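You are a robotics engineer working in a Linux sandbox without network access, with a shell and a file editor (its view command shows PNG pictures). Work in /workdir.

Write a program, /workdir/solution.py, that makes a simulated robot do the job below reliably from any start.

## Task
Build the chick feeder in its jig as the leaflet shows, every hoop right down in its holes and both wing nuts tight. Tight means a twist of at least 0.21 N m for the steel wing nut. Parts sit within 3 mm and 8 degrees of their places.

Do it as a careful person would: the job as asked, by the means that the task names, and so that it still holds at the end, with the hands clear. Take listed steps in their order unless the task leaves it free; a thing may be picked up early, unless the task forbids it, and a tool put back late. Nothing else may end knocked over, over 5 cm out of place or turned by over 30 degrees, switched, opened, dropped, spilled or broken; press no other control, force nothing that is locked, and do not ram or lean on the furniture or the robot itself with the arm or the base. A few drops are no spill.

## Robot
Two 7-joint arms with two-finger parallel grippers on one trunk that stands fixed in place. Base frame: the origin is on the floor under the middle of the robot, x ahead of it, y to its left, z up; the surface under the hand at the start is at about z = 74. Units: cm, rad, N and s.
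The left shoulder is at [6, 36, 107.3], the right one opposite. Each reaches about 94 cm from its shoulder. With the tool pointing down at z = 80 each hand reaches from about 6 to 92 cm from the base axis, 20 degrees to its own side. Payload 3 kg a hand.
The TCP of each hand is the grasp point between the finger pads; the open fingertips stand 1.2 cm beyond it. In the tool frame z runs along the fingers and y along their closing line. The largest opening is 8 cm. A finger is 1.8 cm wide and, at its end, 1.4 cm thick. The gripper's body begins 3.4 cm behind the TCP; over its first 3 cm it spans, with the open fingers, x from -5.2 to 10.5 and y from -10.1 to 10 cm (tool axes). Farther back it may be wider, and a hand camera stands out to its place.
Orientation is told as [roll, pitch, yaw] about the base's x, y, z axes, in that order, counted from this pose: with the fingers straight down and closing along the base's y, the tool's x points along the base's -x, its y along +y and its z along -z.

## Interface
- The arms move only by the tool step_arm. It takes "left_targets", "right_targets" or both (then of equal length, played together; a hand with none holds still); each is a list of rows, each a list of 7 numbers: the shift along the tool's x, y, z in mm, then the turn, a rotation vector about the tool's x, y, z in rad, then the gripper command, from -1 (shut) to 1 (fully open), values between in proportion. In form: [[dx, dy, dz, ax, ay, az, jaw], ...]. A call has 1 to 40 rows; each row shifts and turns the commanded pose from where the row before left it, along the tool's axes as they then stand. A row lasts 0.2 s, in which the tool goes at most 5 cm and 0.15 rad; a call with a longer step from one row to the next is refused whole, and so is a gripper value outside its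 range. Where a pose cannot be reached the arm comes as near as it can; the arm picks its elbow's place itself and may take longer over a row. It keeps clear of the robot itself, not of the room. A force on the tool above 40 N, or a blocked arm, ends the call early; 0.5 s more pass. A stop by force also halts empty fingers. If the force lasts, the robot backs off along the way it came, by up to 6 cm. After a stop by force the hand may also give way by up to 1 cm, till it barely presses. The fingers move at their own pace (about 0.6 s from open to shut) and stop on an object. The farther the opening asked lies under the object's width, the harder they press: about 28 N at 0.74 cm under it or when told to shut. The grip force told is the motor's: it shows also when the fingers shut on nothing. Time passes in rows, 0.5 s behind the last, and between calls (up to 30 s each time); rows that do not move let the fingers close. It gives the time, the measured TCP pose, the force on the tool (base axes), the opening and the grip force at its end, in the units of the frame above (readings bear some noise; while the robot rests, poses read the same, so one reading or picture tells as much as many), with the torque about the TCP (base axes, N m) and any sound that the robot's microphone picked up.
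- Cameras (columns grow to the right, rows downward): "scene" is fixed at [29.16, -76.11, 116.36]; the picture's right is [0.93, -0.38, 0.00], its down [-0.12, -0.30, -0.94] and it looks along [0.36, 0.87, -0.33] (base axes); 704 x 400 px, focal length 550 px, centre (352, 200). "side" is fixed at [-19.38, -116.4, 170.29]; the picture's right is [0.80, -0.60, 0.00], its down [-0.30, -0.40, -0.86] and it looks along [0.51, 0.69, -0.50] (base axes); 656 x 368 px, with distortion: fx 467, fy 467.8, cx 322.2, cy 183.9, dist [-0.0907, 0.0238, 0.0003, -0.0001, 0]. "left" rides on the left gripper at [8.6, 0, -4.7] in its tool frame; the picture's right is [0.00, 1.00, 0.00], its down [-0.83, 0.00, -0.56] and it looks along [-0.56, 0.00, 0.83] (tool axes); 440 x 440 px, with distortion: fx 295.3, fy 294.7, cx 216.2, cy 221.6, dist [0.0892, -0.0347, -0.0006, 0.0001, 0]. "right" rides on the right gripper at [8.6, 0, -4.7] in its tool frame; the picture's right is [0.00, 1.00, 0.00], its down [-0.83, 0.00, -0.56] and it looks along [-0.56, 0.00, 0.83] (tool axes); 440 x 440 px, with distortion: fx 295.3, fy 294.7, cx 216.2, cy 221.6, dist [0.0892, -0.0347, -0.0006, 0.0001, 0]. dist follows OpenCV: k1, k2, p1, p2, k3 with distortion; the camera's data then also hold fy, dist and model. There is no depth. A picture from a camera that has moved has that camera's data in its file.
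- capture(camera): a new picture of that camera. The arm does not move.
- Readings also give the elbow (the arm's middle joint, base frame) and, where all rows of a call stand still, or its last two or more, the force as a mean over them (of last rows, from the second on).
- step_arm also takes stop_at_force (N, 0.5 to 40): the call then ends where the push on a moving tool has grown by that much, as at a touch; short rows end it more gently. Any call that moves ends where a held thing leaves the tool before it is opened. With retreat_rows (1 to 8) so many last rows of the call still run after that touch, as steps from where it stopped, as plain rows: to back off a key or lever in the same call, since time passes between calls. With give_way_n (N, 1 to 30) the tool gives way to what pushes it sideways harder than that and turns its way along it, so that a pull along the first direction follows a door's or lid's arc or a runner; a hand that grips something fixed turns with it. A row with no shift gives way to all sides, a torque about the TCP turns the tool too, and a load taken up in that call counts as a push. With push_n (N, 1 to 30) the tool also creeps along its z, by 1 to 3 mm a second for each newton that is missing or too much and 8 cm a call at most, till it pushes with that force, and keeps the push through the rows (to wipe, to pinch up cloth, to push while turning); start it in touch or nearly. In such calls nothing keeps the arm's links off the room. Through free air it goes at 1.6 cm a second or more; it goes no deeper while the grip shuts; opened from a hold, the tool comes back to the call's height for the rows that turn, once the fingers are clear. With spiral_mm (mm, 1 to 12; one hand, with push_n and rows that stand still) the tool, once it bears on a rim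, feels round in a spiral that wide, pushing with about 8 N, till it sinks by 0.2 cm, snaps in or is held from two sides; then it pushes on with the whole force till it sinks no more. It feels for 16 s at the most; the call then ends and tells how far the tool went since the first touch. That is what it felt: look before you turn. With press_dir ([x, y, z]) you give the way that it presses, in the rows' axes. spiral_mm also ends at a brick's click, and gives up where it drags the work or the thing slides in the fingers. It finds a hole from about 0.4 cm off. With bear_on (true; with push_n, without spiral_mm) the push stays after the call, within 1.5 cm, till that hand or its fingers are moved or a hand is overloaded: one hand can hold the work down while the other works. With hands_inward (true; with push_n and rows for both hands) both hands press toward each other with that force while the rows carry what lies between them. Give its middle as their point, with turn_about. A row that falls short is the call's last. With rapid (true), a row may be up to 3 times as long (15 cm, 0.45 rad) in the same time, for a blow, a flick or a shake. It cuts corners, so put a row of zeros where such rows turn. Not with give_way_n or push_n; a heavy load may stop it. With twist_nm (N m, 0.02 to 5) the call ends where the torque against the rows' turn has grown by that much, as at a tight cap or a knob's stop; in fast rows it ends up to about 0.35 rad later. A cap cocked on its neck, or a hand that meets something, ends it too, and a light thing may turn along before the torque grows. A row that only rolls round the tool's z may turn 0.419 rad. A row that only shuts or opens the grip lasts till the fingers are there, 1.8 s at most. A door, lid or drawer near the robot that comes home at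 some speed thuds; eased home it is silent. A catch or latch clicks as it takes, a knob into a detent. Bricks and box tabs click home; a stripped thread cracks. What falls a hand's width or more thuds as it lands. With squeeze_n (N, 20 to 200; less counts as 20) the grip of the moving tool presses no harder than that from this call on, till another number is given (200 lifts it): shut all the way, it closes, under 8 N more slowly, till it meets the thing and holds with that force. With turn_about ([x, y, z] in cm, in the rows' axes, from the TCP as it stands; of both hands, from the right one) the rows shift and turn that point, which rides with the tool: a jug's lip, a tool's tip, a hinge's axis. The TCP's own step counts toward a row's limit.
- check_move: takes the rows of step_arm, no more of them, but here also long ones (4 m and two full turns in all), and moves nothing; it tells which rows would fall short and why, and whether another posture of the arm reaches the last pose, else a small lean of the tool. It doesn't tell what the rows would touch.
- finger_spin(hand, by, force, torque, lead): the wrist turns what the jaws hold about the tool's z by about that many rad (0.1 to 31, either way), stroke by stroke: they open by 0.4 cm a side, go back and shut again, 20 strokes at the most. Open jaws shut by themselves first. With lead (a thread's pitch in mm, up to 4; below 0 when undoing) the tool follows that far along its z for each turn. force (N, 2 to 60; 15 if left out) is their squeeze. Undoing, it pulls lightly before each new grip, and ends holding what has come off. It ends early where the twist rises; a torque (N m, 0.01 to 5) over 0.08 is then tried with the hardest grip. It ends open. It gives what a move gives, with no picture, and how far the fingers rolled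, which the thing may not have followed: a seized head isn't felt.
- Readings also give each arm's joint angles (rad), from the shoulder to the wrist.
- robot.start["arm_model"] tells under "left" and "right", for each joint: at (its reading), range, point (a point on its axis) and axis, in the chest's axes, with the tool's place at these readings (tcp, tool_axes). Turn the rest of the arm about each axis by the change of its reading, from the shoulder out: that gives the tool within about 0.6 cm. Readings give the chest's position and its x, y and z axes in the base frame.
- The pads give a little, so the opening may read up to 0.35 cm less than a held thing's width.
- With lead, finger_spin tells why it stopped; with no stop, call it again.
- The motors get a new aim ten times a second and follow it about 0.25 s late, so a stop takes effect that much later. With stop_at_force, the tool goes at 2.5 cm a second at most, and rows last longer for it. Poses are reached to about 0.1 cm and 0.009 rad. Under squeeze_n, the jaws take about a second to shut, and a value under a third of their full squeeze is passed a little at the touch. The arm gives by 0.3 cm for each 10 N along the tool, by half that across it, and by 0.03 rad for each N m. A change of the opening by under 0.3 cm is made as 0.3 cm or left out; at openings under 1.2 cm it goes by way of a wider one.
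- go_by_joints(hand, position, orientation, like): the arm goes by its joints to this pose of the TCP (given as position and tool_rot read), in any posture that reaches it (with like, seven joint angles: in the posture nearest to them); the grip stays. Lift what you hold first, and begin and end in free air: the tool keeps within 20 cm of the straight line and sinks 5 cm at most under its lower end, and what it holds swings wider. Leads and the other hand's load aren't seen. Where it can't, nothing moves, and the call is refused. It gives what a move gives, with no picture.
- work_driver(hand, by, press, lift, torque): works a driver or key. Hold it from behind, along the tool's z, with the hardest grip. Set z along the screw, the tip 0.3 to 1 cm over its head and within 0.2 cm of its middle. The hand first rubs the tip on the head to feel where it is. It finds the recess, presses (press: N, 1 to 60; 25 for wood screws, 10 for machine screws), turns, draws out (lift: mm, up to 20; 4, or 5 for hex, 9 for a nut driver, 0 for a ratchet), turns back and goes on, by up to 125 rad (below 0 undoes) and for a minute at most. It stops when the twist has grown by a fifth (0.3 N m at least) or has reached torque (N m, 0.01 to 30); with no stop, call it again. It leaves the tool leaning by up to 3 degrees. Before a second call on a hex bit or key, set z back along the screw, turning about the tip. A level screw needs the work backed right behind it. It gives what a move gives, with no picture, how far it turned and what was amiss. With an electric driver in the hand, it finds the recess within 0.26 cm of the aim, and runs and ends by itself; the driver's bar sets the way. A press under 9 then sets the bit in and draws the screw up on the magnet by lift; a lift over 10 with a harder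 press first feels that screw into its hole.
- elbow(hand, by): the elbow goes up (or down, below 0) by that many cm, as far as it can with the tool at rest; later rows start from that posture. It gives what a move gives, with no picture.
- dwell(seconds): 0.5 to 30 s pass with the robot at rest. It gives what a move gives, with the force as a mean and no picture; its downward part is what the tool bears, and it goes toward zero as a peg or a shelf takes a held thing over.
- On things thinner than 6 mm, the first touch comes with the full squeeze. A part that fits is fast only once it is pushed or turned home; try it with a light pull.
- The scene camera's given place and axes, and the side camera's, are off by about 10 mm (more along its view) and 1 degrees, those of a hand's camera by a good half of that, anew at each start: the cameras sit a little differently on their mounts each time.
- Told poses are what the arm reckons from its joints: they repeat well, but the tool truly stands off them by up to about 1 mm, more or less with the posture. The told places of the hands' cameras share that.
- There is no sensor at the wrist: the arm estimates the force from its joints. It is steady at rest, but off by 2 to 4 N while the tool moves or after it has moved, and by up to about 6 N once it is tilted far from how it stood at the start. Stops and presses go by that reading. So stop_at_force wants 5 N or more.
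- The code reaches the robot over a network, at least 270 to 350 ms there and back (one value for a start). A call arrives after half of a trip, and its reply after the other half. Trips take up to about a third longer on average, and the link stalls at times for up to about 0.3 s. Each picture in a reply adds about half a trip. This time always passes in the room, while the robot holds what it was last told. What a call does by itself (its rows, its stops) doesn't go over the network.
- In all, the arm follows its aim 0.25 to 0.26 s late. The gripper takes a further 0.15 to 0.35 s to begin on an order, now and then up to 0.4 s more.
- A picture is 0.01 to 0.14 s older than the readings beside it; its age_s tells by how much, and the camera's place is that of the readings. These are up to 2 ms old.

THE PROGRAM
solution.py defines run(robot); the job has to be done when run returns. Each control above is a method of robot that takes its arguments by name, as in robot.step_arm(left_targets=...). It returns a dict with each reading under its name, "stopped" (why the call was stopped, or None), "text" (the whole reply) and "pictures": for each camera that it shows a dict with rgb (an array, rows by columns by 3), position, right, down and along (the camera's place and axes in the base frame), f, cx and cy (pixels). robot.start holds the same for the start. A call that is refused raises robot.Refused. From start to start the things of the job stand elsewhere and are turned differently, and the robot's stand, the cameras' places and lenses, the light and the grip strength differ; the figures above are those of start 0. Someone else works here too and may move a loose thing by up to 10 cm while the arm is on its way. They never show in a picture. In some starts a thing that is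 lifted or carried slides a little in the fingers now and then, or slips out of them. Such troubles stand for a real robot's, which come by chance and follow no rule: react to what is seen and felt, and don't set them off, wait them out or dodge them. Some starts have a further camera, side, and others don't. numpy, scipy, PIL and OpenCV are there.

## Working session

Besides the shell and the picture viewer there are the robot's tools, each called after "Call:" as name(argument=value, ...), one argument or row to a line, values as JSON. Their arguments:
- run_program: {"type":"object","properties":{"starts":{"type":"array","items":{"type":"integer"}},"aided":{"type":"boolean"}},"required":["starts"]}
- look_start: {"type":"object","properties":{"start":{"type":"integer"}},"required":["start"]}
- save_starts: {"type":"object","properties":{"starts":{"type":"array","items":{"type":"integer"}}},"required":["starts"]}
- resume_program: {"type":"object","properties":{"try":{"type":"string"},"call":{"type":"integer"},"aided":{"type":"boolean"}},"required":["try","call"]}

Start 0 reads:
time_s: 0.0
left_position: [53.67, 37.23, 100.71]
left_tool_rot: [0.0, 0.0, 0.0]
left_ft_force: [0.0, 0.0, 0.0]
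left_moment: [0.0, 0.0, 0.0]
left_opening: 7.99
left_grasp_force: 0.0
left_joint angles: [-0.042, -0.127, 0.016, 2.395, 0.003, 0.874, -0.028]
left_elbow: [10.09, 36.0, 139.7]
right_position: [49.56, -16.18, 109.01]
right_tool_rot: [0.002, 0.002, -0.002]
right_ft_force: [0.0, 0.0, 0.0]
right_moment: [0.0, 0.0, 0.0]
right_opening: 7.99
right_grasp_force: 0.1
right_joint angles: [0.291, -0.222, 0.127, 2.265, 0.033, 1.098, 0.401]
right_elbow: [6.71, -34.69, 139.9]
chest position: [0.0, 0.0, 107.3]
chest axes: [[1.0, 0.0004, 0.0], [-0.0004, 1.0, 0.0], [0.0, 0.0, 1.0]]
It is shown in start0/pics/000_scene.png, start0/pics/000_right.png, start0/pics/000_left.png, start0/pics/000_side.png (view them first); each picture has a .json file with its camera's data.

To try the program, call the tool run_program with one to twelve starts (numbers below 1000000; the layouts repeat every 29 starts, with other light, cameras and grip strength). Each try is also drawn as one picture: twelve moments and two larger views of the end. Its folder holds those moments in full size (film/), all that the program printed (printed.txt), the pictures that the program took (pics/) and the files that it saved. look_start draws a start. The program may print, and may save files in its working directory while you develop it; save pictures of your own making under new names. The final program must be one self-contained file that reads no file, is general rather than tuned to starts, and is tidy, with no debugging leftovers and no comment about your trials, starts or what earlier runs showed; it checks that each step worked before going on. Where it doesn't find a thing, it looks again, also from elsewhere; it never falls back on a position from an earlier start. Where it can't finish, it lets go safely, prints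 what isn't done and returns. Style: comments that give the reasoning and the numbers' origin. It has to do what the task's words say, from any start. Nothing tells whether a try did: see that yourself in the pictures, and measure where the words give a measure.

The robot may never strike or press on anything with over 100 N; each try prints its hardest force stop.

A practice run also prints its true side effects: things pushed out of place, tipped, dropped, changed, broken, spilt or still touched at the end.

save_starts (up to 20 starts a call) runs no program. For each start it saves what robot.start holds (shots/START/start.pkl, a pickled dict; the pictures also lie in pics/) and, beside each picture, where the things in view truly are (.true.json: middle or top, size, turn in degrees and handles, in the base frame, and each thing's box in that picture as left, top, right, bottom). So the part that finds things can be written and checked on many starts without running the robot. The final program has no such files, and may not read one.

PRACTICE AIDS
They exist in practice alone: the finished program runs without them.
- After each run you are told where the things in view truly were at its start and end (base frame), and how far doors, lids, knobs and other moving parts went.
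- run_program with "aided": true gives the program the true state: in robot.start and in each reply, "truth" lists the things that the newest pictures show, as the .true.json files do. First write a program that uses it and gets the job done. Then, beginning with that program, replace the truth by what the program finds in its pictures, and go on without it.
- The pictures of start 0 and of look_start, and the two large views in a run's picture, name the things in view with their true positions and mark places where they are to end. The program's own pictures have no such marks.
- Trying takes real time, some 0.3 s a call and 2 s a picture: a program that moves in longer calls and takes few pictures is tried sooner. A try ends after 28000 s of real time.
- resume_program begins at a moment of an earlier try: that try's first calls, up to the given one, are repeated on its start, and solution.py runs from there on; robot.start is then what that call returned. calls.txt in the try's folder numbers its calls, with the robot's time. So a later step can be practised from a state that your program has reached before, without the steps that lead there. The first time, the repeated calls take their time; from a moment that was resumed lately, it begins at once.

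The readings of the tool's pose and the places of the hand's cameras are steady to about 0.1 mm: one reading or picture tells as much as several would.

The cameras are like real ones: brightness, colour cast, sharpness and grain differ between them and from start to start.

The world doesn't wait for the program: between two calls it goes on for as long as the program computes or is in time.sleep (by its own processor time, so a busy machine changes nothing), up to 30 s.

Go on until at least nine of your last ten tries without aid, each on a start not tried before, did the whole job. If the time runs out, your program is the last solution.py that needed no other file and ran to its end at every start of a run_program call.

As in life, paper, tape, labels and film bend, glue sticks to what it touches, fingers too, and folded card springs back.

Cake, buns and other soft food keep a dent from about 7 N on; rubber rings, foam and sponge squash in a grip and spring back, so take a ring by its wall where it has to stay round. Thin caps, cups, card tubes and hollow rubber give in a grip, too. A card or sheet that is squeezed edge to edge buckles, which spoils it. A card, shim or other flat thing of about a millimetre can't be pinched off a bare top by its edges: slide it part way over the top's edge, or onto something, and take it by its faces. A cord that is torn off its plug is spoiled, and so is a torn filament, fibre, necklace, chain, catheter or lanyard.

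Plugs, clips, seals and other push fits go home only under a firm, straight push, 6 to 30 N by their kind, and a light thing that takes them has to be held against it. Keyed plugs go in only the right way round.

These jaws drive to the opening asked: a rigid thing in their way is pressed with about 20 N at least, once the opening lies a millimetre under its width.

```bash
cd /workdir && ls -laR . | head -50 && cat start0/pics/*.json
```

```text
.:
total 16
drwxr-xr-x  4 agent agent 4096 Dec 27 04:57 .
drwxr-xr-x 22 root  root  4096 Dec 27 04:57 ..
drwxr-xr-x  2 agent agent 4096 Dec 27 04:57 pics
drwxr-xr-x  3 agent agent 4096 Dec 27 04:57 start0

./pics:
total 8
drwxr-xr-x 2 agent agent 4096 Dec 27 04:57 .
drwxr-xr-x 4 agent agent 4096 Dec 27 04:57 ..

./start0:
total 12
drwxr-xr-x 3 agent agent 4096 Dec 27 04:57 .
drwxr-xr-x 4 agent agent 4096 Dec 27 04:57 ..
drwxr-xr-x 2 agent agent 4096 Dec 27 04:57 pics

./start0/pics:
total 1376
drwxr-xr-x 2 agent agent   4096 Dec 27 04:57 .
drwxr-xr-x 3 agent agent   4096 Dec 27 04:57 ..
-rw-r--r-- 1 agent agent    271 Jan  1  1970 000_left.json
-rw-r--r-- 1 agent agent 259991 Jan  1  1970 000_left.png
-rw-r--r-- 1 agent agent    273 Jan  1  1970 000_right.json
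-rw-r--r-- 1 agent agent 278173 Jan  1  1970 000_right.png
-rw-r--r-- 1 agent agent    195 Jan  1  1970 000_scene.json
-rw-r--r-- 1 agent agent 450705 Jan  1  1970 000_scene.png
-rw-r--r-- 1 agent agent    277 Jan  1  1970 000_side.json
-rw-r--r-- 1 agent agent 388638 Jan  1  1970 000_side.png
{"position": [45.16, 37.24, 105.42], "right": [-0.0004, 1.0, 0.0014], "down": [0.826, -0.0005, 0.5637], "along": [0.5637, 0.0014, -0.826], "f": 295.3, "cx": 216.2, "cy": 221.6, "fy": 294.7, "dist": [0.0892, -0.0347, -0.0006, 0.0001, 0], "model": "radial", "age_s": 0.054}{"position": [40.98, -16.15, 113.72], "right": [0.0011, 1.0, 0.0024], "down": [0.8274, -0.0022, 0.5616], "along": [0.5616, 0.0013, -0.8274], "f": 295.3, "cx": 216.2, "cy": 221.6, "fy": 294.7, "dist": [0.0892, -0.0347, -0.0006, 0.0001, 0], "model": "radial", "age_s": 0.054}{"position": [29.16, -76.11, 116.36], "right": [0.9253, -0.3792, 0.0], "down": [-0.1249, -0.3048, -0.9442], "along": [0.358, 0.8737, -0.3294], "f": 549.5, "cx": 352.0, "cy": 200.0, "age_s": 0.12}{"position": [-19.38, -116.4, 170.29], "right": [0.8032, -0.5957, 0.0], "down": [-0.2995, -0.4038, -0.8644], "along": [0.5149, 0.6943, -0.5028], "f": 467.0, "cx": 322.2, "cy": 183.9, "fy": 467.8, "dist": [-0.0907, 0.0238, 0.0003, -0.0001, 0], "model": "radial", "age_s": 0.049}
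```

View /workdir/start0/pics/000_scene.png

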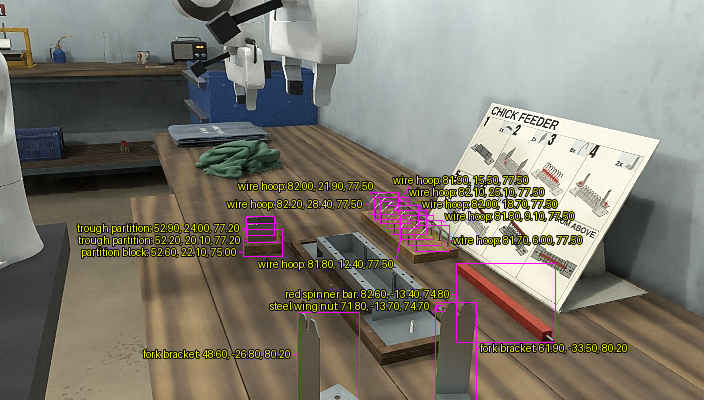

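View /workdir/start0/pics/000_right.png

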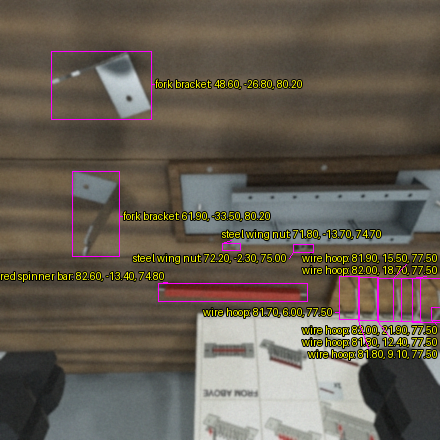

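View /workdir/start0/pics/000_left.png

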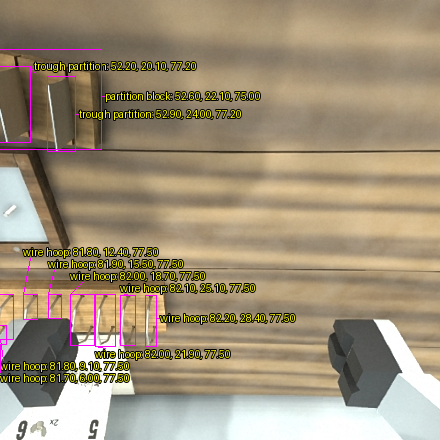

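View /workdir/start0/pics/000_side.png

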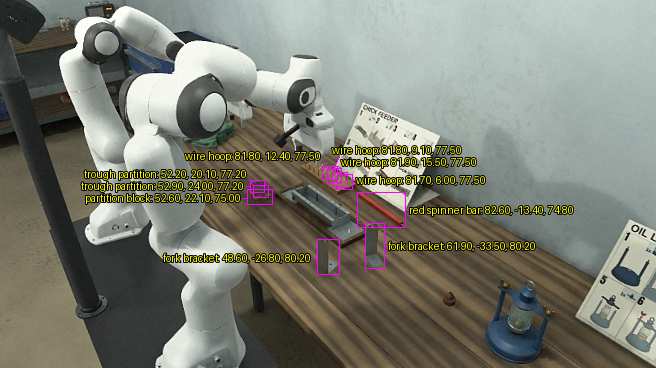

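Call:
save_starts(
  starts=[0,1,2,3,4,5,6,7,8,9,10,11,12,13,14,15,16,17,18,19],
)

```text
shots/0: start.pkl, pics/000_scene.true.json, pics/000_right.true.json, pics/000_left.true.json, pics/000_side.true.json
shots/1: start.pkl, pics/000_scene.true.json, pics/000_right.true.json, pics/000_left.true.json, pics/000_side.true.json
shots/2: start.pkl, pics/000_scene.true.json, pics/000_right.true.json, pics/000_left.true.json, pics/000_side.true.json
shots/3: start.pkl, pics/000_scene.true.json, pics/000_right.true.json, pics/000_left.true.json, pics/000_side.true.json
shots/4: start.pkl, pics/000_scene.true.json, pics/000_right.true.json, pics/000_left.true.json, pics/000_side.true.json
shots/5: start.pkl, pics/000_scene.true.json, pics/000_right.true.json, pics/000_left.true.json, pics/000_side.true.json
shots/6: start.pkl, pics/000_scene.true.json, pics/000_right.true.json, pics/000_left.true.json, pics/000_side.true.json
shots/7: start.pkl, pics/000_scene.true.json, pics/000_right.true.json, pics/000_left.true.json, pics/000_side.true.json
shots/8: start.pkl, pics/000_scene.true.json, pics/000_right.true.json, pics/000_left.true.json, pics/000_side.true.json
shots/9: start.pkl, pics/000_scene.true.json, pics/000_right.true.json, pics/000_left.true.json, pics/000_side.true.json
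shots/10: start.pkl, pics/000_scene.true.json, pics/000_right.true.json, pics/000_left.true.json, pics/000_side.true.json
shots/11: start.pkl, pics/000_scene.true.json, pics/000_right.true.json, pics/000_left.true.json, pics/000_side.true.json
shots/12: start.pkl, pics/000_scene.true.json, pics/000_right.true.json, pics/000_left.true.json, pics/000_side.true.json
shots/13: start.pkl, pics/000_scene.true.json, pics/000_right.true.json, pics/000_left.true.json, pics/000_side.true.json
shots/14: start.pkl, pics/000_scene.true.json, pics/000_right.true.json, pics/000_left.true.json, pics/000_side.true.json
shots/15: start.pkl, pics/000_scene.true.json, pics/000_right.true.json, pics/000_left.true.json, pics/000_side.true.json
shots/16: start.pkl, pics/000_scene.true.json, pics/000_right.true.json, pics/000_left.true.json, pics/000_side.true.json
shots/17: start.pkl, pics/000_scene.true.json, pics/000_right.true.json, pics/000_left.true.json, pics/000_side.true.json
shots/18: start.pkl, pics/000_scene.true.json, pics/000_right.true.json, pics/000_left.true.json, pics/000_side.true.json
shots/19: start.pkl, pics/000_scene.true.json, pics/000_right.true.json, pics/000_left.true.json, pics/000_side.true.json
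```

```bash
cd /workdir && ls -R shots | head -40; nproc; free -g; python3 -c "import cv2, scipy, numpy, PIL; print(cv2.__version__, scipy.__version__, numpy.__version__, PIL.__version__)"; python3 --version; pip list 2>/dev/null
```

```text
shots:
0
1
10
11
12
13
14
15
16
17
18
19
2
3
4
5
6
7
8
9

shots/0:
pics
start.pkl

shots/0/pics:
000_left.json
000_left.png
000_left.true.json
000_right.json
000_right.png
000_right.true.json
000_scene.json
000_scene.png
000_scene.true.json
000_side.json
000_side.png
000_side.true.json

2
               total        used        free      shared  buff/cache   available
Mem:               3           0           3           0           0           3
Swap:              0           0           0
4.12.0 1.16.1 2.3.5 12.3.0
Python 3.13.15
```

```bash
cd /workdir && cat shots/0/pics/000_scene.true.json; echo; cat shots/0/pics/000_right.true.json; echo; python3 -c "
import pickle
d=pickle.load(open('shots/0/start.pkl','rb'))
for k,v in d.items():
    if k=='pictures':
        for c,p in v.items(): print(c,{a:(b.shape if a=='rgb' else b) for a,b in p.items()})
    else: print(k,v)
"
```

```text
{"time_s": 0.0, "things": [{"name": "trough partition", "centre": [52.9, 24.0, 77.2], "size": [0.2, 5.4, 4.8], "yaw": -100.0, "tilt": 0, "foot_top_z": [74.8, 79.6], "box": [246, 216, 274, 235]}, {"name": "trough partition", "centre": [52.2, 20.1, 77.2], "size": [0.2, 5.4, 4.8], "yaw": -100.0, "tilt": 0, "foot_top_z": [74.8, 79.6], "box": [247, 223, 277, 242]}, {"name": "wire hoop", "centre": [82.2, 28.4, 77.5], "size": [0.4, 7.4, 5.8], "yaw": -91.0, "tilt": 1, "foot_top_z": [74.6, 80.4], "box": [369, 192, 398, 214]}, {"name": "wire hoop", "centre": [82.1, 25.1, 77.5], "size": [0.4, 7.4, 5.8], "yaw": -91.0, "tilt": 1, "foot_top_z": [74.6, 80.4], "box":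 [374, 197, 405, 219]}, {"name": "wire hoop", "centre": [82.0, 21.9, 77.5], "size": [0.4, 7.4, 5.8], "yaw": -91.0, "tilt": 1, "foot_top_z": [74.6, 80.4], "box": [380, 201, 411, 223]}, {"name": "wire hoop", "centre": [82.0, 18.7, 77.5], "size": [0.4, 7.4, 5.8], "yaw": -91.0, "tilt": 1, "foot_top_z": [74.6, 80.4], "box": [387, 205, 418, 228]}, {"name": "wire hoop", "centre": [81.9, 15.5, 77.5], "size": [0.4, 7.4, 5.8], "yaw": -91.0, "tilt": 1, "foot_top_z": [74.6, 80.4], "box": [393, 210, 426, 234]}, {"name": "wire hoop", "centre": [81.8, 12.4, 77.5], "size": [0.4, 7.4, 5.8], "yaw": -91.0, "tilt": 1, "foot_top_z": [74.6, 80.4], "box": [400, 215, 433, 239]}, {"name": "wire hoop", "centre": [81.8, 9.1, 77.5], "size": [0.4, 7.4, 5.8], "yaw": -91.0, "tilt": 1, "foot_top_z": [74.6, 80.4], "box": [407, 220, 441, 245]}, {"name": "wire hoop", "centre": [81.7, 6.0, 77.5], "size": [0.4, 7.4, 5.8], "yaw": -91.0, "tilt": 1, "foot_top_z": [74.6, 80.4], "box": [415, 225, 449, 251]}, {"name": "fork bracket", "centre": [48.6, -26.8, 80.2], "size": [6.1, 4.0, 12.4], "yaw": 18.0, "tilt": 0, "foot_top_z": [74.0, 86.4], "box": [297, 312, 359, 400]}, {"name": "fork bracket", "centre": [61.9, -33.5, 80.2], "size": [6.1, 4.0, 12.4], "yaw": -109.0, "tilt": 0, "foot_top_z": [74.0, 86.4], "box": [435, 302, 476, 400]}, {"name": "red spinner bar", "centre": [82.6, -13.4, 74.8], "size": [26.8, 1.7, 1.7], "yaw": -93.0, "tilt": 0, "foot_top_z": [74.0, 75.7], "box": [456, 263, 555, 342]}, {"name": "steel wing nut", "centre": [72.2, -2.3, 75.0], "size": [3.1, 1.4, 2.0], "yaw": -84.0, "tilt": 0, "foot_top_z": [74.0, 76.0]}, {"name": "steel wing nut", "centre": [71.8, -13.7, 74.7], "size": [3.1, 1.4, 2.0], "yaw": 79.0, "tilt": 90, "foot_top_z": [74.0, 75.4], "box": [436, 305, 445, 311]}, {"name": "partition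 block", "centre": [52.6, 22.1, 75.0], "size": [8.0, 7.0, 2.0], "yaw": -100.0, "tilt": 0, "foot_top_z": [74.0, 76.0], "box": [243, 229, 282, 256]}]}
{"time_s": 0.0, "things": [{"name": "trough partition", "centre": [52.9, 24.0, 77.2], "size": [0.2, 5.4, 4.8], "yaw": -100.0, "tilt": 0, "foot_top_z": [74.8, 79.6]}, {"name": "trough partition", "centre": [52.2, 20.1, 77.2], "size": [0.2, 5.4, 4.8], "yaw": -100.0, "tilt": 0, "foot_top_z": [74.8, 79.6]}, {"name": "wire hoop", "centre": [82.2, 28.4, 77.5], "size": [0.4, 7.4, 5.8], "yaw": -91.0, "tilt": 1, "foot_top_z": [74.6, 80.4]}, {"name": "wire hoop", "centre": [82.1, 25.1, 77.5], "size": [0.4, 7.4, 5.8], "yaw": -91.0, "tilt": 1, "foot_top_z": [74.6, 80.4]}, {"name": "wire hoop", "centre": [82.0, 21.9, 77.5], "size": [0.4, 7.4, 5.8], "yaw": -91.0, "tilt": 1, "foot_top_z": [74.6, 80.4], "box": [431, 307, 441, 320]}, {"name": "wire hoop", "centre": [82.0, 18.7, 77.5], "size": [0.4, 7.4, 5.8], "yaw": -91.0, "tilt": 1, "foot_top_z": [74.6, 80.4], "box": [412, 278, 441, 322]}, {"name": "wire hoop", "centre": [81.9, 15.5, 77.5], "size": [0.4, 7.4, 5.8], "yaw": -91.0, "tilt": 1, "foot_top_z": [74.6, 80.4], "box": [393, 278, 420, 321]}, {"name": "wire hoop", "centre": [81.8, 12.4, 77.5], "size": [0.4, 7.4, 5.8], "yaw": -91.0, "tilt": 1, "foot_top_z": [74.6, 80.4], "box": [377, 278, 401, 321]}, {"name": "wire hoop", "centre": [81.8, 9.1, 77.5], "size": [0.4, 7.4, 5.8], "yaw": -91.0, "tilt": 1, "foot_top_z": [74.6, 80.4], "box": [358, 277, 378, 320]}, {"name": "wire hoop", "centre": [81.7, 6.0, 77.5], "size": [0.4, 7.4, 5.8], "yaw": -91.0, "tilt": 1, "foot_top_z": [74.6, 80.4], "box": [339, 276, 359, 319]}, {"name": "fork bracket", "centre": [48.6, -26.8, 80.2], "size": [6.1, 4.0, 12.4], "yaw": 18.0, "tilt": 0, "foot_top_z": [74.0,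 86.4], "box": [51, 51, 151, 119]}, {"name": "fork bracket", "centre": [61.9, -33.5, 80.2], "size": [6.1, 4.0, 12.4], "yaw": -109.0, "tilt": 0, "foot_top_z": [74.0, 86.4], "box": [72, 171, 119, 256]}, {"name": "red spinner bar", "centre": [82.6, -13.4, 74.8], "size": [26.8, 1.7, 1.7], "yaw": -93.0, "tilt": 0, "foot_top_z": [74.0, 75.7], "box": [158, 283, 307, 301]}, {"name": "steel wing nut", "centre": [72.2, -2.3, 75.0], "size": [3.1, 1.4, 2.0], "yaw": -84.0, "tilt": 0, "foot_top_z": [74.0, 76.0], "box": [293, 244, 313, 252]}, {"name": "steel wing nut", "centre": [71.8, -13.7, 74.7], "size": [3.1, 1.4, 2.0], "yaw": 79.0, "tilt": 90, "foot_top_z": [74.0, 75.4], "box": [222, 243, 240, 250]}, {"name": "partition block", "centre": [52.6, 22.1, 75.0], "size": [8.0, 7.0, 2.0], "yaw": -100.0, "tilt": 0, "foot_top_z": [74.0, 76.0]}]}
stopped None
text time_s: 0.0
left_position: [53.67, 37.23, 100.71]
left_tool_rot: [0.0, 0.0, 0.0]
left_ft_force: [0.0, 0.0, 0.0]
left_moment: [0.0, 0.0, 0.0]
left_opening: 7.99
left_grasp_force: 0.0
left_joint angles: [-0.042, -0.127, 0.016, 2.395, 0.003, 0.874, -0.028]
left_elbow: [10.09, 36.0, 139.7]
right_position: [49.56, -16.18, 109.01]
right_tool_rot: [0.002, 0.002, -0.002]
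right_ft_force: [0.0, 0.0, 0.0]
right_moment: [0.0, 0.0, 0.0]
right_opening: 7.99
right_grasp_force: 0.1
right_joint angles: [0.291, -0.222, 0.127, 2.265, 0.033, 1.098, 0.401]
right_elbow: [6.71, -34.69, 139.9]
chest position: [0.0, 0.0, 107.3]
chest axes: [[1.0, 0.0004, 0.0], [-0.0004, 1.0, 0.0], [0.0, 0.0, 1.0]]
time_s 0.0
left_position [53.67, 37.23, 100.71]
left_tool_rot [0.0, 0.0, 0.0]
left_ft_force [0.0, 0.0, 0.0]
left_moment [0.0, 0.0, 0.0]
left_opening 7.99
left_grasp_force 0.0
left_joint angles [-0.042, -0.127, 0.016, 2.395, 0.003, 0.874, -0.028]
left_elbow [10.09, 36.0, 139.7]
right_position [49.56, -16.18, 109.01]
right_tool_rot [0.002, 0.002, -0.002]
right_ft_force [0.0, 0.0, 0.0]
right_moment [0.0, 0.0, 0.0]
right_opening 7.99
right_grasp_force 0.1
right_joint angles [0.291, -0.222, 0.127, 2.265, 0.033, 1.098, 0.401]
right_elbow [6.71, -34.69, 139.9]
chest position [0.0, 0.0, 107.3]
chest axes [[1.0, 0.0004, 0.0], [-0.0004, 1.0, 0.0], [0.0, 0.0, 1.0]]
scene {'position': array([ 29.16, -76.11, 116.36]), 'right': array([ 0.9253, -0.3792,  0.    ]), 'down': array([-0.1249, -0.3048, -0.9442]), 'along': array([ 0.358 ,  0.8737, -0.3294]), 'f': 549.5, 'cx': 352.0, 'cy': 200.0, 'age_s': 0.12, 'rgb': (400, 704, 3)}
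right {'position': array([ 40.98, -16.15, 113.72]), 'right': array([0.0011, 1.    , 0.0024]), 'down': array([ 0.8274, -0.0022,  0.5616]), 'along': array([ 0.5616,  0.0013, -0.8274]), 'f': 295.3, 'cx': 216.2, 'cy': 221.6, 'fy': 294.7, 'dist': array([ 0.0892, -0.0347, -0.0006,  0.0001,  0.    ]), 'model': 'radial', 'age_s': 0.054, 'rgb': (440, 440, 3)}
left {'position': array([ 45.16,  37.24, 105.42]), 'right': array([-4.0e-04,  1.0e+00,  1.4e-03]), 'down': array([ 8.260e-01, -5.000e-04,  5.637e-01]), 'along': array([ 0.5637,  0.0014, -0.826 ]), 'f': 295.3, 'cx': 216.2, 'cy': 221.6, 'fy': 294.7, 'dist': array([ 0.0892, -0.0347, -0.0006,  0.0001,  0.    ]), 'model': 'radial', 'age_s': 0.054, 'rgb': (440, 440, 3)}
side {'position': array([ -19.38, -116.4 ,  170.29]), 'right': array([ 0.8032, -0.5957,  0.    ]), 'down': array([-0.2995, -0.4038, -0.8644]), 'along': array([ 0.5149,  0.6943, -0.5028]), 'f': 467.0, 'cx': 322.2, 'cy': 183.9, 'fy': 467.8, 'dist': array([-0.0907,  0.0238,  0.0003, -0.0001,  0.    ]), 'model': 'radial', 'age_s': 0.049, 'rgb': (368, 656, 3)}
arm_model {'left': {'at': [-0.04171, -0.12776, 0.01588, 2.39459, 0.00262, 0.87458, -0.02723], 'range': [[-2.86234, 2.86234], [-1.72788, 1.72788], [-2.86234, 2.86234], [0.10472, 3.03687], [-2.86234, 2.86234], [-0.57596, 3.12414], [-3.64774, 2.07694]], 'point': [[6.0, 36.0, 0.0], [6.0, 36.0, 0.0], [1.98, 35.83, 31.34], [10.16, 36.04, 32.39], [44.9, 36.98, 14.1], [44.9, 36.98, 14.1], [53.7, 37.22, 3.4]], 'axis': [[0.0, 0.0, -1.0], [-0.0416, 0.9991, 0.0], [0.1273, 0.0053, -0.9918], [-0.0259, 0.9997, 0.002], [-0.7671, -0.0212, 0.6412], [-0.0276, 0.9996, 0.0], [-0.0001, 0.0, 1.0]], 'slides': [False, False, False, False, False, False, False], 'tcp': [53.7, 37.22, -6.6], 'tool_axes': [[-1.0, -0.0004, -0.0001], [-0.0004, 1.0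, 0.0], [0.0001, 0.0, -1.0]]}, 'right': {'at': [0.29182, -0.22096, 0.12723, 2.26509, 0.03299, 1.09746, 0.40212], 'range': [[-2.86234, 2.86234], [-1.72788, 1.72788], [-2.86234, 2.86234], [0.10472, 3.03687], [-2.86234, 2.86234], [-0.57596, 3.12414], [-3.64774, 2.07694]], 'point': [[6.0, -36.0, 0.0], [6.0, -36.0, 0.0], [-0.63, -37.99, 30.83], [6.71, -34.69, 32.63], [41.51, -19.63, 22.4], [41.51, -19.63, 22.4], [49.6, -16.19, 11.69]], 'axis': [[0.0, 0.0, 1.0], [-0.2877, 0.9577, 0.0], [-0.2099, -0.0631, 0.9757], [-0.4039, 0.9144, -0.0278], [0.8186, 0.3477, -0.4572], [-0.3902, 0.9207, 0.0016], [-0.002, 0.0009, -1.0]], 'slides': [False, False, False, False, False, False, False], 'tcp': [49.58, -16.18, 1.69], 'tool_axes': [[-1.0, 0.0013, 0.002], [0.0013, 1.0, 0.0009], [-0.002, 0.0009, -1.0]]}}
```

Call:
save_starts(
  starts=[20,21,22,23,24,25,26,27,28],
)

```text
shots/20: start.pkl, pics/000_scene.true.json, pics/000_right.true.json, pics/000_left.true.json, pics/000_side.true.json
shots/21: start.pkl, pics/000_scene.true.json, pics/000_right.true.json, pics/000_left.true.json, pics/000_side.true.json
shots/22: start.pkl, pics/000_scene.true.json, pics/000_right.true.json, pics/000_left.true.json, pics/000_side.true.json
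shots/23: start.pkl, pics/000_scene.true.json, pics/000_right.true.json, pics/000_left.true.json, pics/000_side.true.json
shots/24: start.pkl, pics/000_scene.true.json, pics/000_right.true.json, pics/000_left.true.json, pics/000_side.true.json
shots/25: start.pkl, pics/000_scene.true.json, pics/000_right.true.json, pics/000_left.true.json, pics/000_side.true.json
shots/26: start.pkl, pics/000_scene.true.json, pics/000_right.true.json, pics/000_left.true.json, pics/000_side.true.json
shots/27: start.pkl, pics/000_scene.true.json, pics/000_right.true.json, pics/000_left.true.json, pics/000_side.true.json
shots/28: start.pkl, pics/000_scene.true.json, pics/000_right.true.json, pics/000_left.true.json, pics/000_side.true.json
```

```bash
cd /workdir && mkdir -p dev && cat > dev/mont.py <<'E'
import pickle, numpy as np, cv2, sys
ims=[]
for s in range(29):
    d=pickle.load(open(f'/workdir/shots/{s}/start.pkl','rb'))
    im=d['pictures']['scene']['rgb'][:,:,::-1].copy()
    im=cv2.resize(im,(528,300),interpolation=cv2.INTER_AREA)
    cv2.putText(im,str(s),(5,25),0,0.8,(0,255,255),2)
    ims.append(im)
    print(s, list(d['pictures']), d['left_position'], d['right_position'], d['left_tool_rot'], d['right_tool_rot'], d['chest position'], d['pictures']['right']['f'], d['pictures']['right']['rgb'].shape)
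ims.append(ims[-1]*0)
for k in range(0,30,15):
    cv2.imwrite(f'/workdir/dev/m{k//15}.png',np.vstack([np.hstack(ims[k+i*3:k+i*3+3]) for i in range(5)]))
E
python3 dev/mont.py
```

```text
0 ['scene', 'right', 'left', 'side'] [53.67, 37.23, 100.71] [49.56, -16.18, 109.01] [0.0, 0.0, 0.0] [0.002, 0.002, -0.002] [0.0, 0.0, 107.3] 295.3 (440, 440, 3)
1 ['scene', 'right', 'left', 'side'] [66.98, 13.08, 103.12] [55.56, -25.85, 107.67] [0.002, 0.002, 0.002] [0.0, 0.0, 0.002] [0.01, 0.0, 107.3] 295.3 (440, 440, 3)
2 ['scene', 'right', 'left', 'side'] [57.05, 35.98, 109.83] [58.2, -18.1, 103.26] [0.0, 0.0, 0.0] [0.0, -0.002, 0.002] [-0.0, 0.02, 107.3] 295.3 (440, 440, 3)
3 ['scene', 'right', 'left', 'side'] [46.11, 24.53, 110.78] [48.93, -18.35, 105.57] [0.0, 0.0, 0.0] [0.0, 0.0, 0.002] [0.0, -0.01, 107.29] 295.3 (440, 440, 3)
4 ['scene', 'right', 'left', 'side'] [46.5, 33.66, 104.88] [48.08, -6.69, 104.02] [0.0, 0.002, 0.0] [0.0, 0.0, 0.0] [-0.01, -0.01, 107.3] 295.3 (440, 440, 3)
5 ['scene', 'right', 'left', 'side'] [55.15, 28.77, 105.85] [63.69, -27.92, 100.96] [0.0, 0.002, 0.002] [0.0, -0.002, 0.002] [0.0, 0.01, 107.29] 295.3 (440, 440, 3)
6 ['scene', 'right', 'left', 'side'] [48.37, 23.08, 107.11] [55.59, -29.7, 107.08] [0.0, 0.002, 0.0] [0.0, 0.0, 0.0] [-0.01, 0.0, 107.3] 295.3 (440, 440, 3)
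7 ['scene', 'right', 'left', 'side'] [47.24, 26.8, 103.1] [55.29, -15.8, 109.19] [0.0, 0.0, 0.002] [0.0, -0.002, 0.002] [0.02, -0.01, 107.29] 295.3 (440, 440, 3)
8 ['scene', 'right', 'left', 'side'] [45.71, 27.34, 104.76] [63.18, -19.49, 105.2] [0.0, 0.0, 0.002] [0.0, 0.0, 0.0] [0.02, 0.01, 107.3] 295.3 (440, 440, 3)
9 ['scene', 'right', 'left', 'side'] [58.94, 30.38, 100.82] [54.05, -13.95, 106.96] [0.0, 0.0, 0.001] [0.0, 0.0, 0.003] [0.0, -0.0, 107.29] 295.3 (440, 440, 3)
10 ['scene', 'right', 'left', 'side'] [53.71, 36.18, 103.82] [53.25, -11.31, 110.92] [0.0, 0.0, 0.0] [0.0, 0.0, 0.002] [0.01, -0.0, 107.3] 295.3 (440, 440, 3)
11 ['scene', 'right', 'left', 'side'] [64.02, 18.64, 108.38] [61.81, -31.65, 109.45] [0.0, 0.0, 0.002] [0.0, 0.0, 0.0] [-0.0, -0.02, 107.3] 295.3 (440, 440, 3)
12 ['scene', 'right', 'left', 'side'] [57.8, 22.52, 103.45] [56.57, -17.93, 104.54] [0.0, 0.0, 0.002] [0.0, 0.0, 0.0] [-0.0, -0.01, 107.29] 295.3 (440, 440, 3)
13 ['scene', 'right', 'left', 'side'] [44.24, 27.69, 108.27] [62.59, -24.62, 102.02] [0.0, 0.0, 0.002] [0.0, 0.0, 0.0] [0.0, 0.0, 107.3] 295.3 (440, 440, 3)
14 ['scene', 'right', 'left', 'side'] [56.44, 36.51, 106.2] [63.0, -11.28, 109.48] [0.0, 0.0, 0.002] [0.0, 0.0, 0.0] [-0.01, -0.0, 107.3] 295.3 (440, 440, 3)
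15 ['scene', 'right', 'left', 'side'] [46.58, 28.8, 109.94] [40.6, -6.34, 107.86] [0.0, 0.0, 0.002] [-0.002, -0.002, 0.0] [0.02, 0.0, 107.29] 295.3 (440, 440, 3)
16 ['scene', 'right', 'left', 'side'] [60.79, 23.04, 109.99] [50.0, -21.08, 104.61] [0.0, -0.001, 0.002] [0.0, 0.0, 0.0] [0.01, 0.01, 107.32] 295.3 (440, 440, 3)
17 ['scene', 'right', 'left', 'side'] [57.25, 24.0, 108.71] [60.28, -24.16, 109.43] [0.0, 0.0, 0.002] [0.0, 0.0, 0.002] [0.01, -0.01, 107.3] 295.3 (440, 440, 3)
18 ['scene', 'right', 'left', 'side'] [61.52, 27.35, 107.55] [63.93, -23.5, 108.6] [0.0, 0.0, 0.0] [0.0, 0.0, -0.002] [-0.0, 0.0, 107.3] 295.3 (440, 440, 3)
19 ['scene', 'right', 'left', 'side'] [58.96, 34.57, 106.57] [68.64, -13.49, 100.21] [0.0, 0.0, -0.002] [0.0, 0.0, -0.002] [-0.01, -0.01, 107.29] 295.3 (440, 440, 3)
20 ['scene', 'right', 'left', 'side'] [54.46, 35.19, 107.35] [60.74, -10.86, 104.08] [0.0, 0.0, 0.0] [-0.002, 0.002, 0.0] [-0.01, 0.01, 107.31] 295.3 (440, 440, 3)
21 ['scene', 'right', 'left', 'side'] [51.12, 33.16, 106.35] [60.46, -9.86, 106.49] [0.0, 0.0, 0.0] [0.0, 0.0, 0.002] [0.0, -0.01, 107.3] 295.3 (440, 440, 3)
22 ['scene', 'right', 'left', 'side'] [50.32, 18.15, 100.55] [59.84, -27.7, 100.22] [0.0, 0.0, 0.0] [-0.002, 0.0, 0.002] [0.0, 0.0, 107.32] 295.3 (440, 440, 3)
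23 ['scene', 'right', 'left', 'side'] [56.97, 17.05, 106.63] [62.08, -29.08, 102.62] [0.0, 0.0, 0.0] [0.0, 0.002, 0.0] [-0.01, 0.01, 107.31] 295.3 (440, 440, 3)
24 ['scene', 'right', 'left', 'side'] [59.58, 29.9, 109.74] [61.27, -18.11, 102.53] [0.0, 0.0, 0.002] [0.0, -0.002, 0.0] [0.0, -0.01, 107.3] 295.3 (440, 440, 3)
25 ['scene', 'right', 'left', 'side'] [49.51, 16.77, 102.79] [53.05, -21.78, 102.81] [0.0, 0.0, 0.0] [0.0, 0.002, 0.002] [-0.01, 0.01, 107.29] 295.3 (440, 440, 3)
26 ['scene', 'right', 'left', 'side'] [51.59, 33.18, 109.36] [54.59, -9.55, 102.86] [0.0, 0.0, 0.0] [0.0, 0.0, 0.002] [-0.01, 0.01, 107.3] 295.3 (440, 440, 3)
27 ['scene', 'right', 'left', 'side'] [59.05, 18.15, 110.81] [46.46, -24.43, 106.98] [0.0, 0.0, 0.0] [0.0, 0.002, 0.0] [-0.0, -0.02, 107.29] 295.3 (440, 440, 3)
28 ['scene', 'right', 'left', 'side'] [53.34, 23.35, 107.14] [57.39, -14.59, 109.84] [0.0, -0.002, 0.0] [-0.002, -0.002, -0.005] [-0.0, -0.02, 107.29] 295.3 (440, 440, 3)
```

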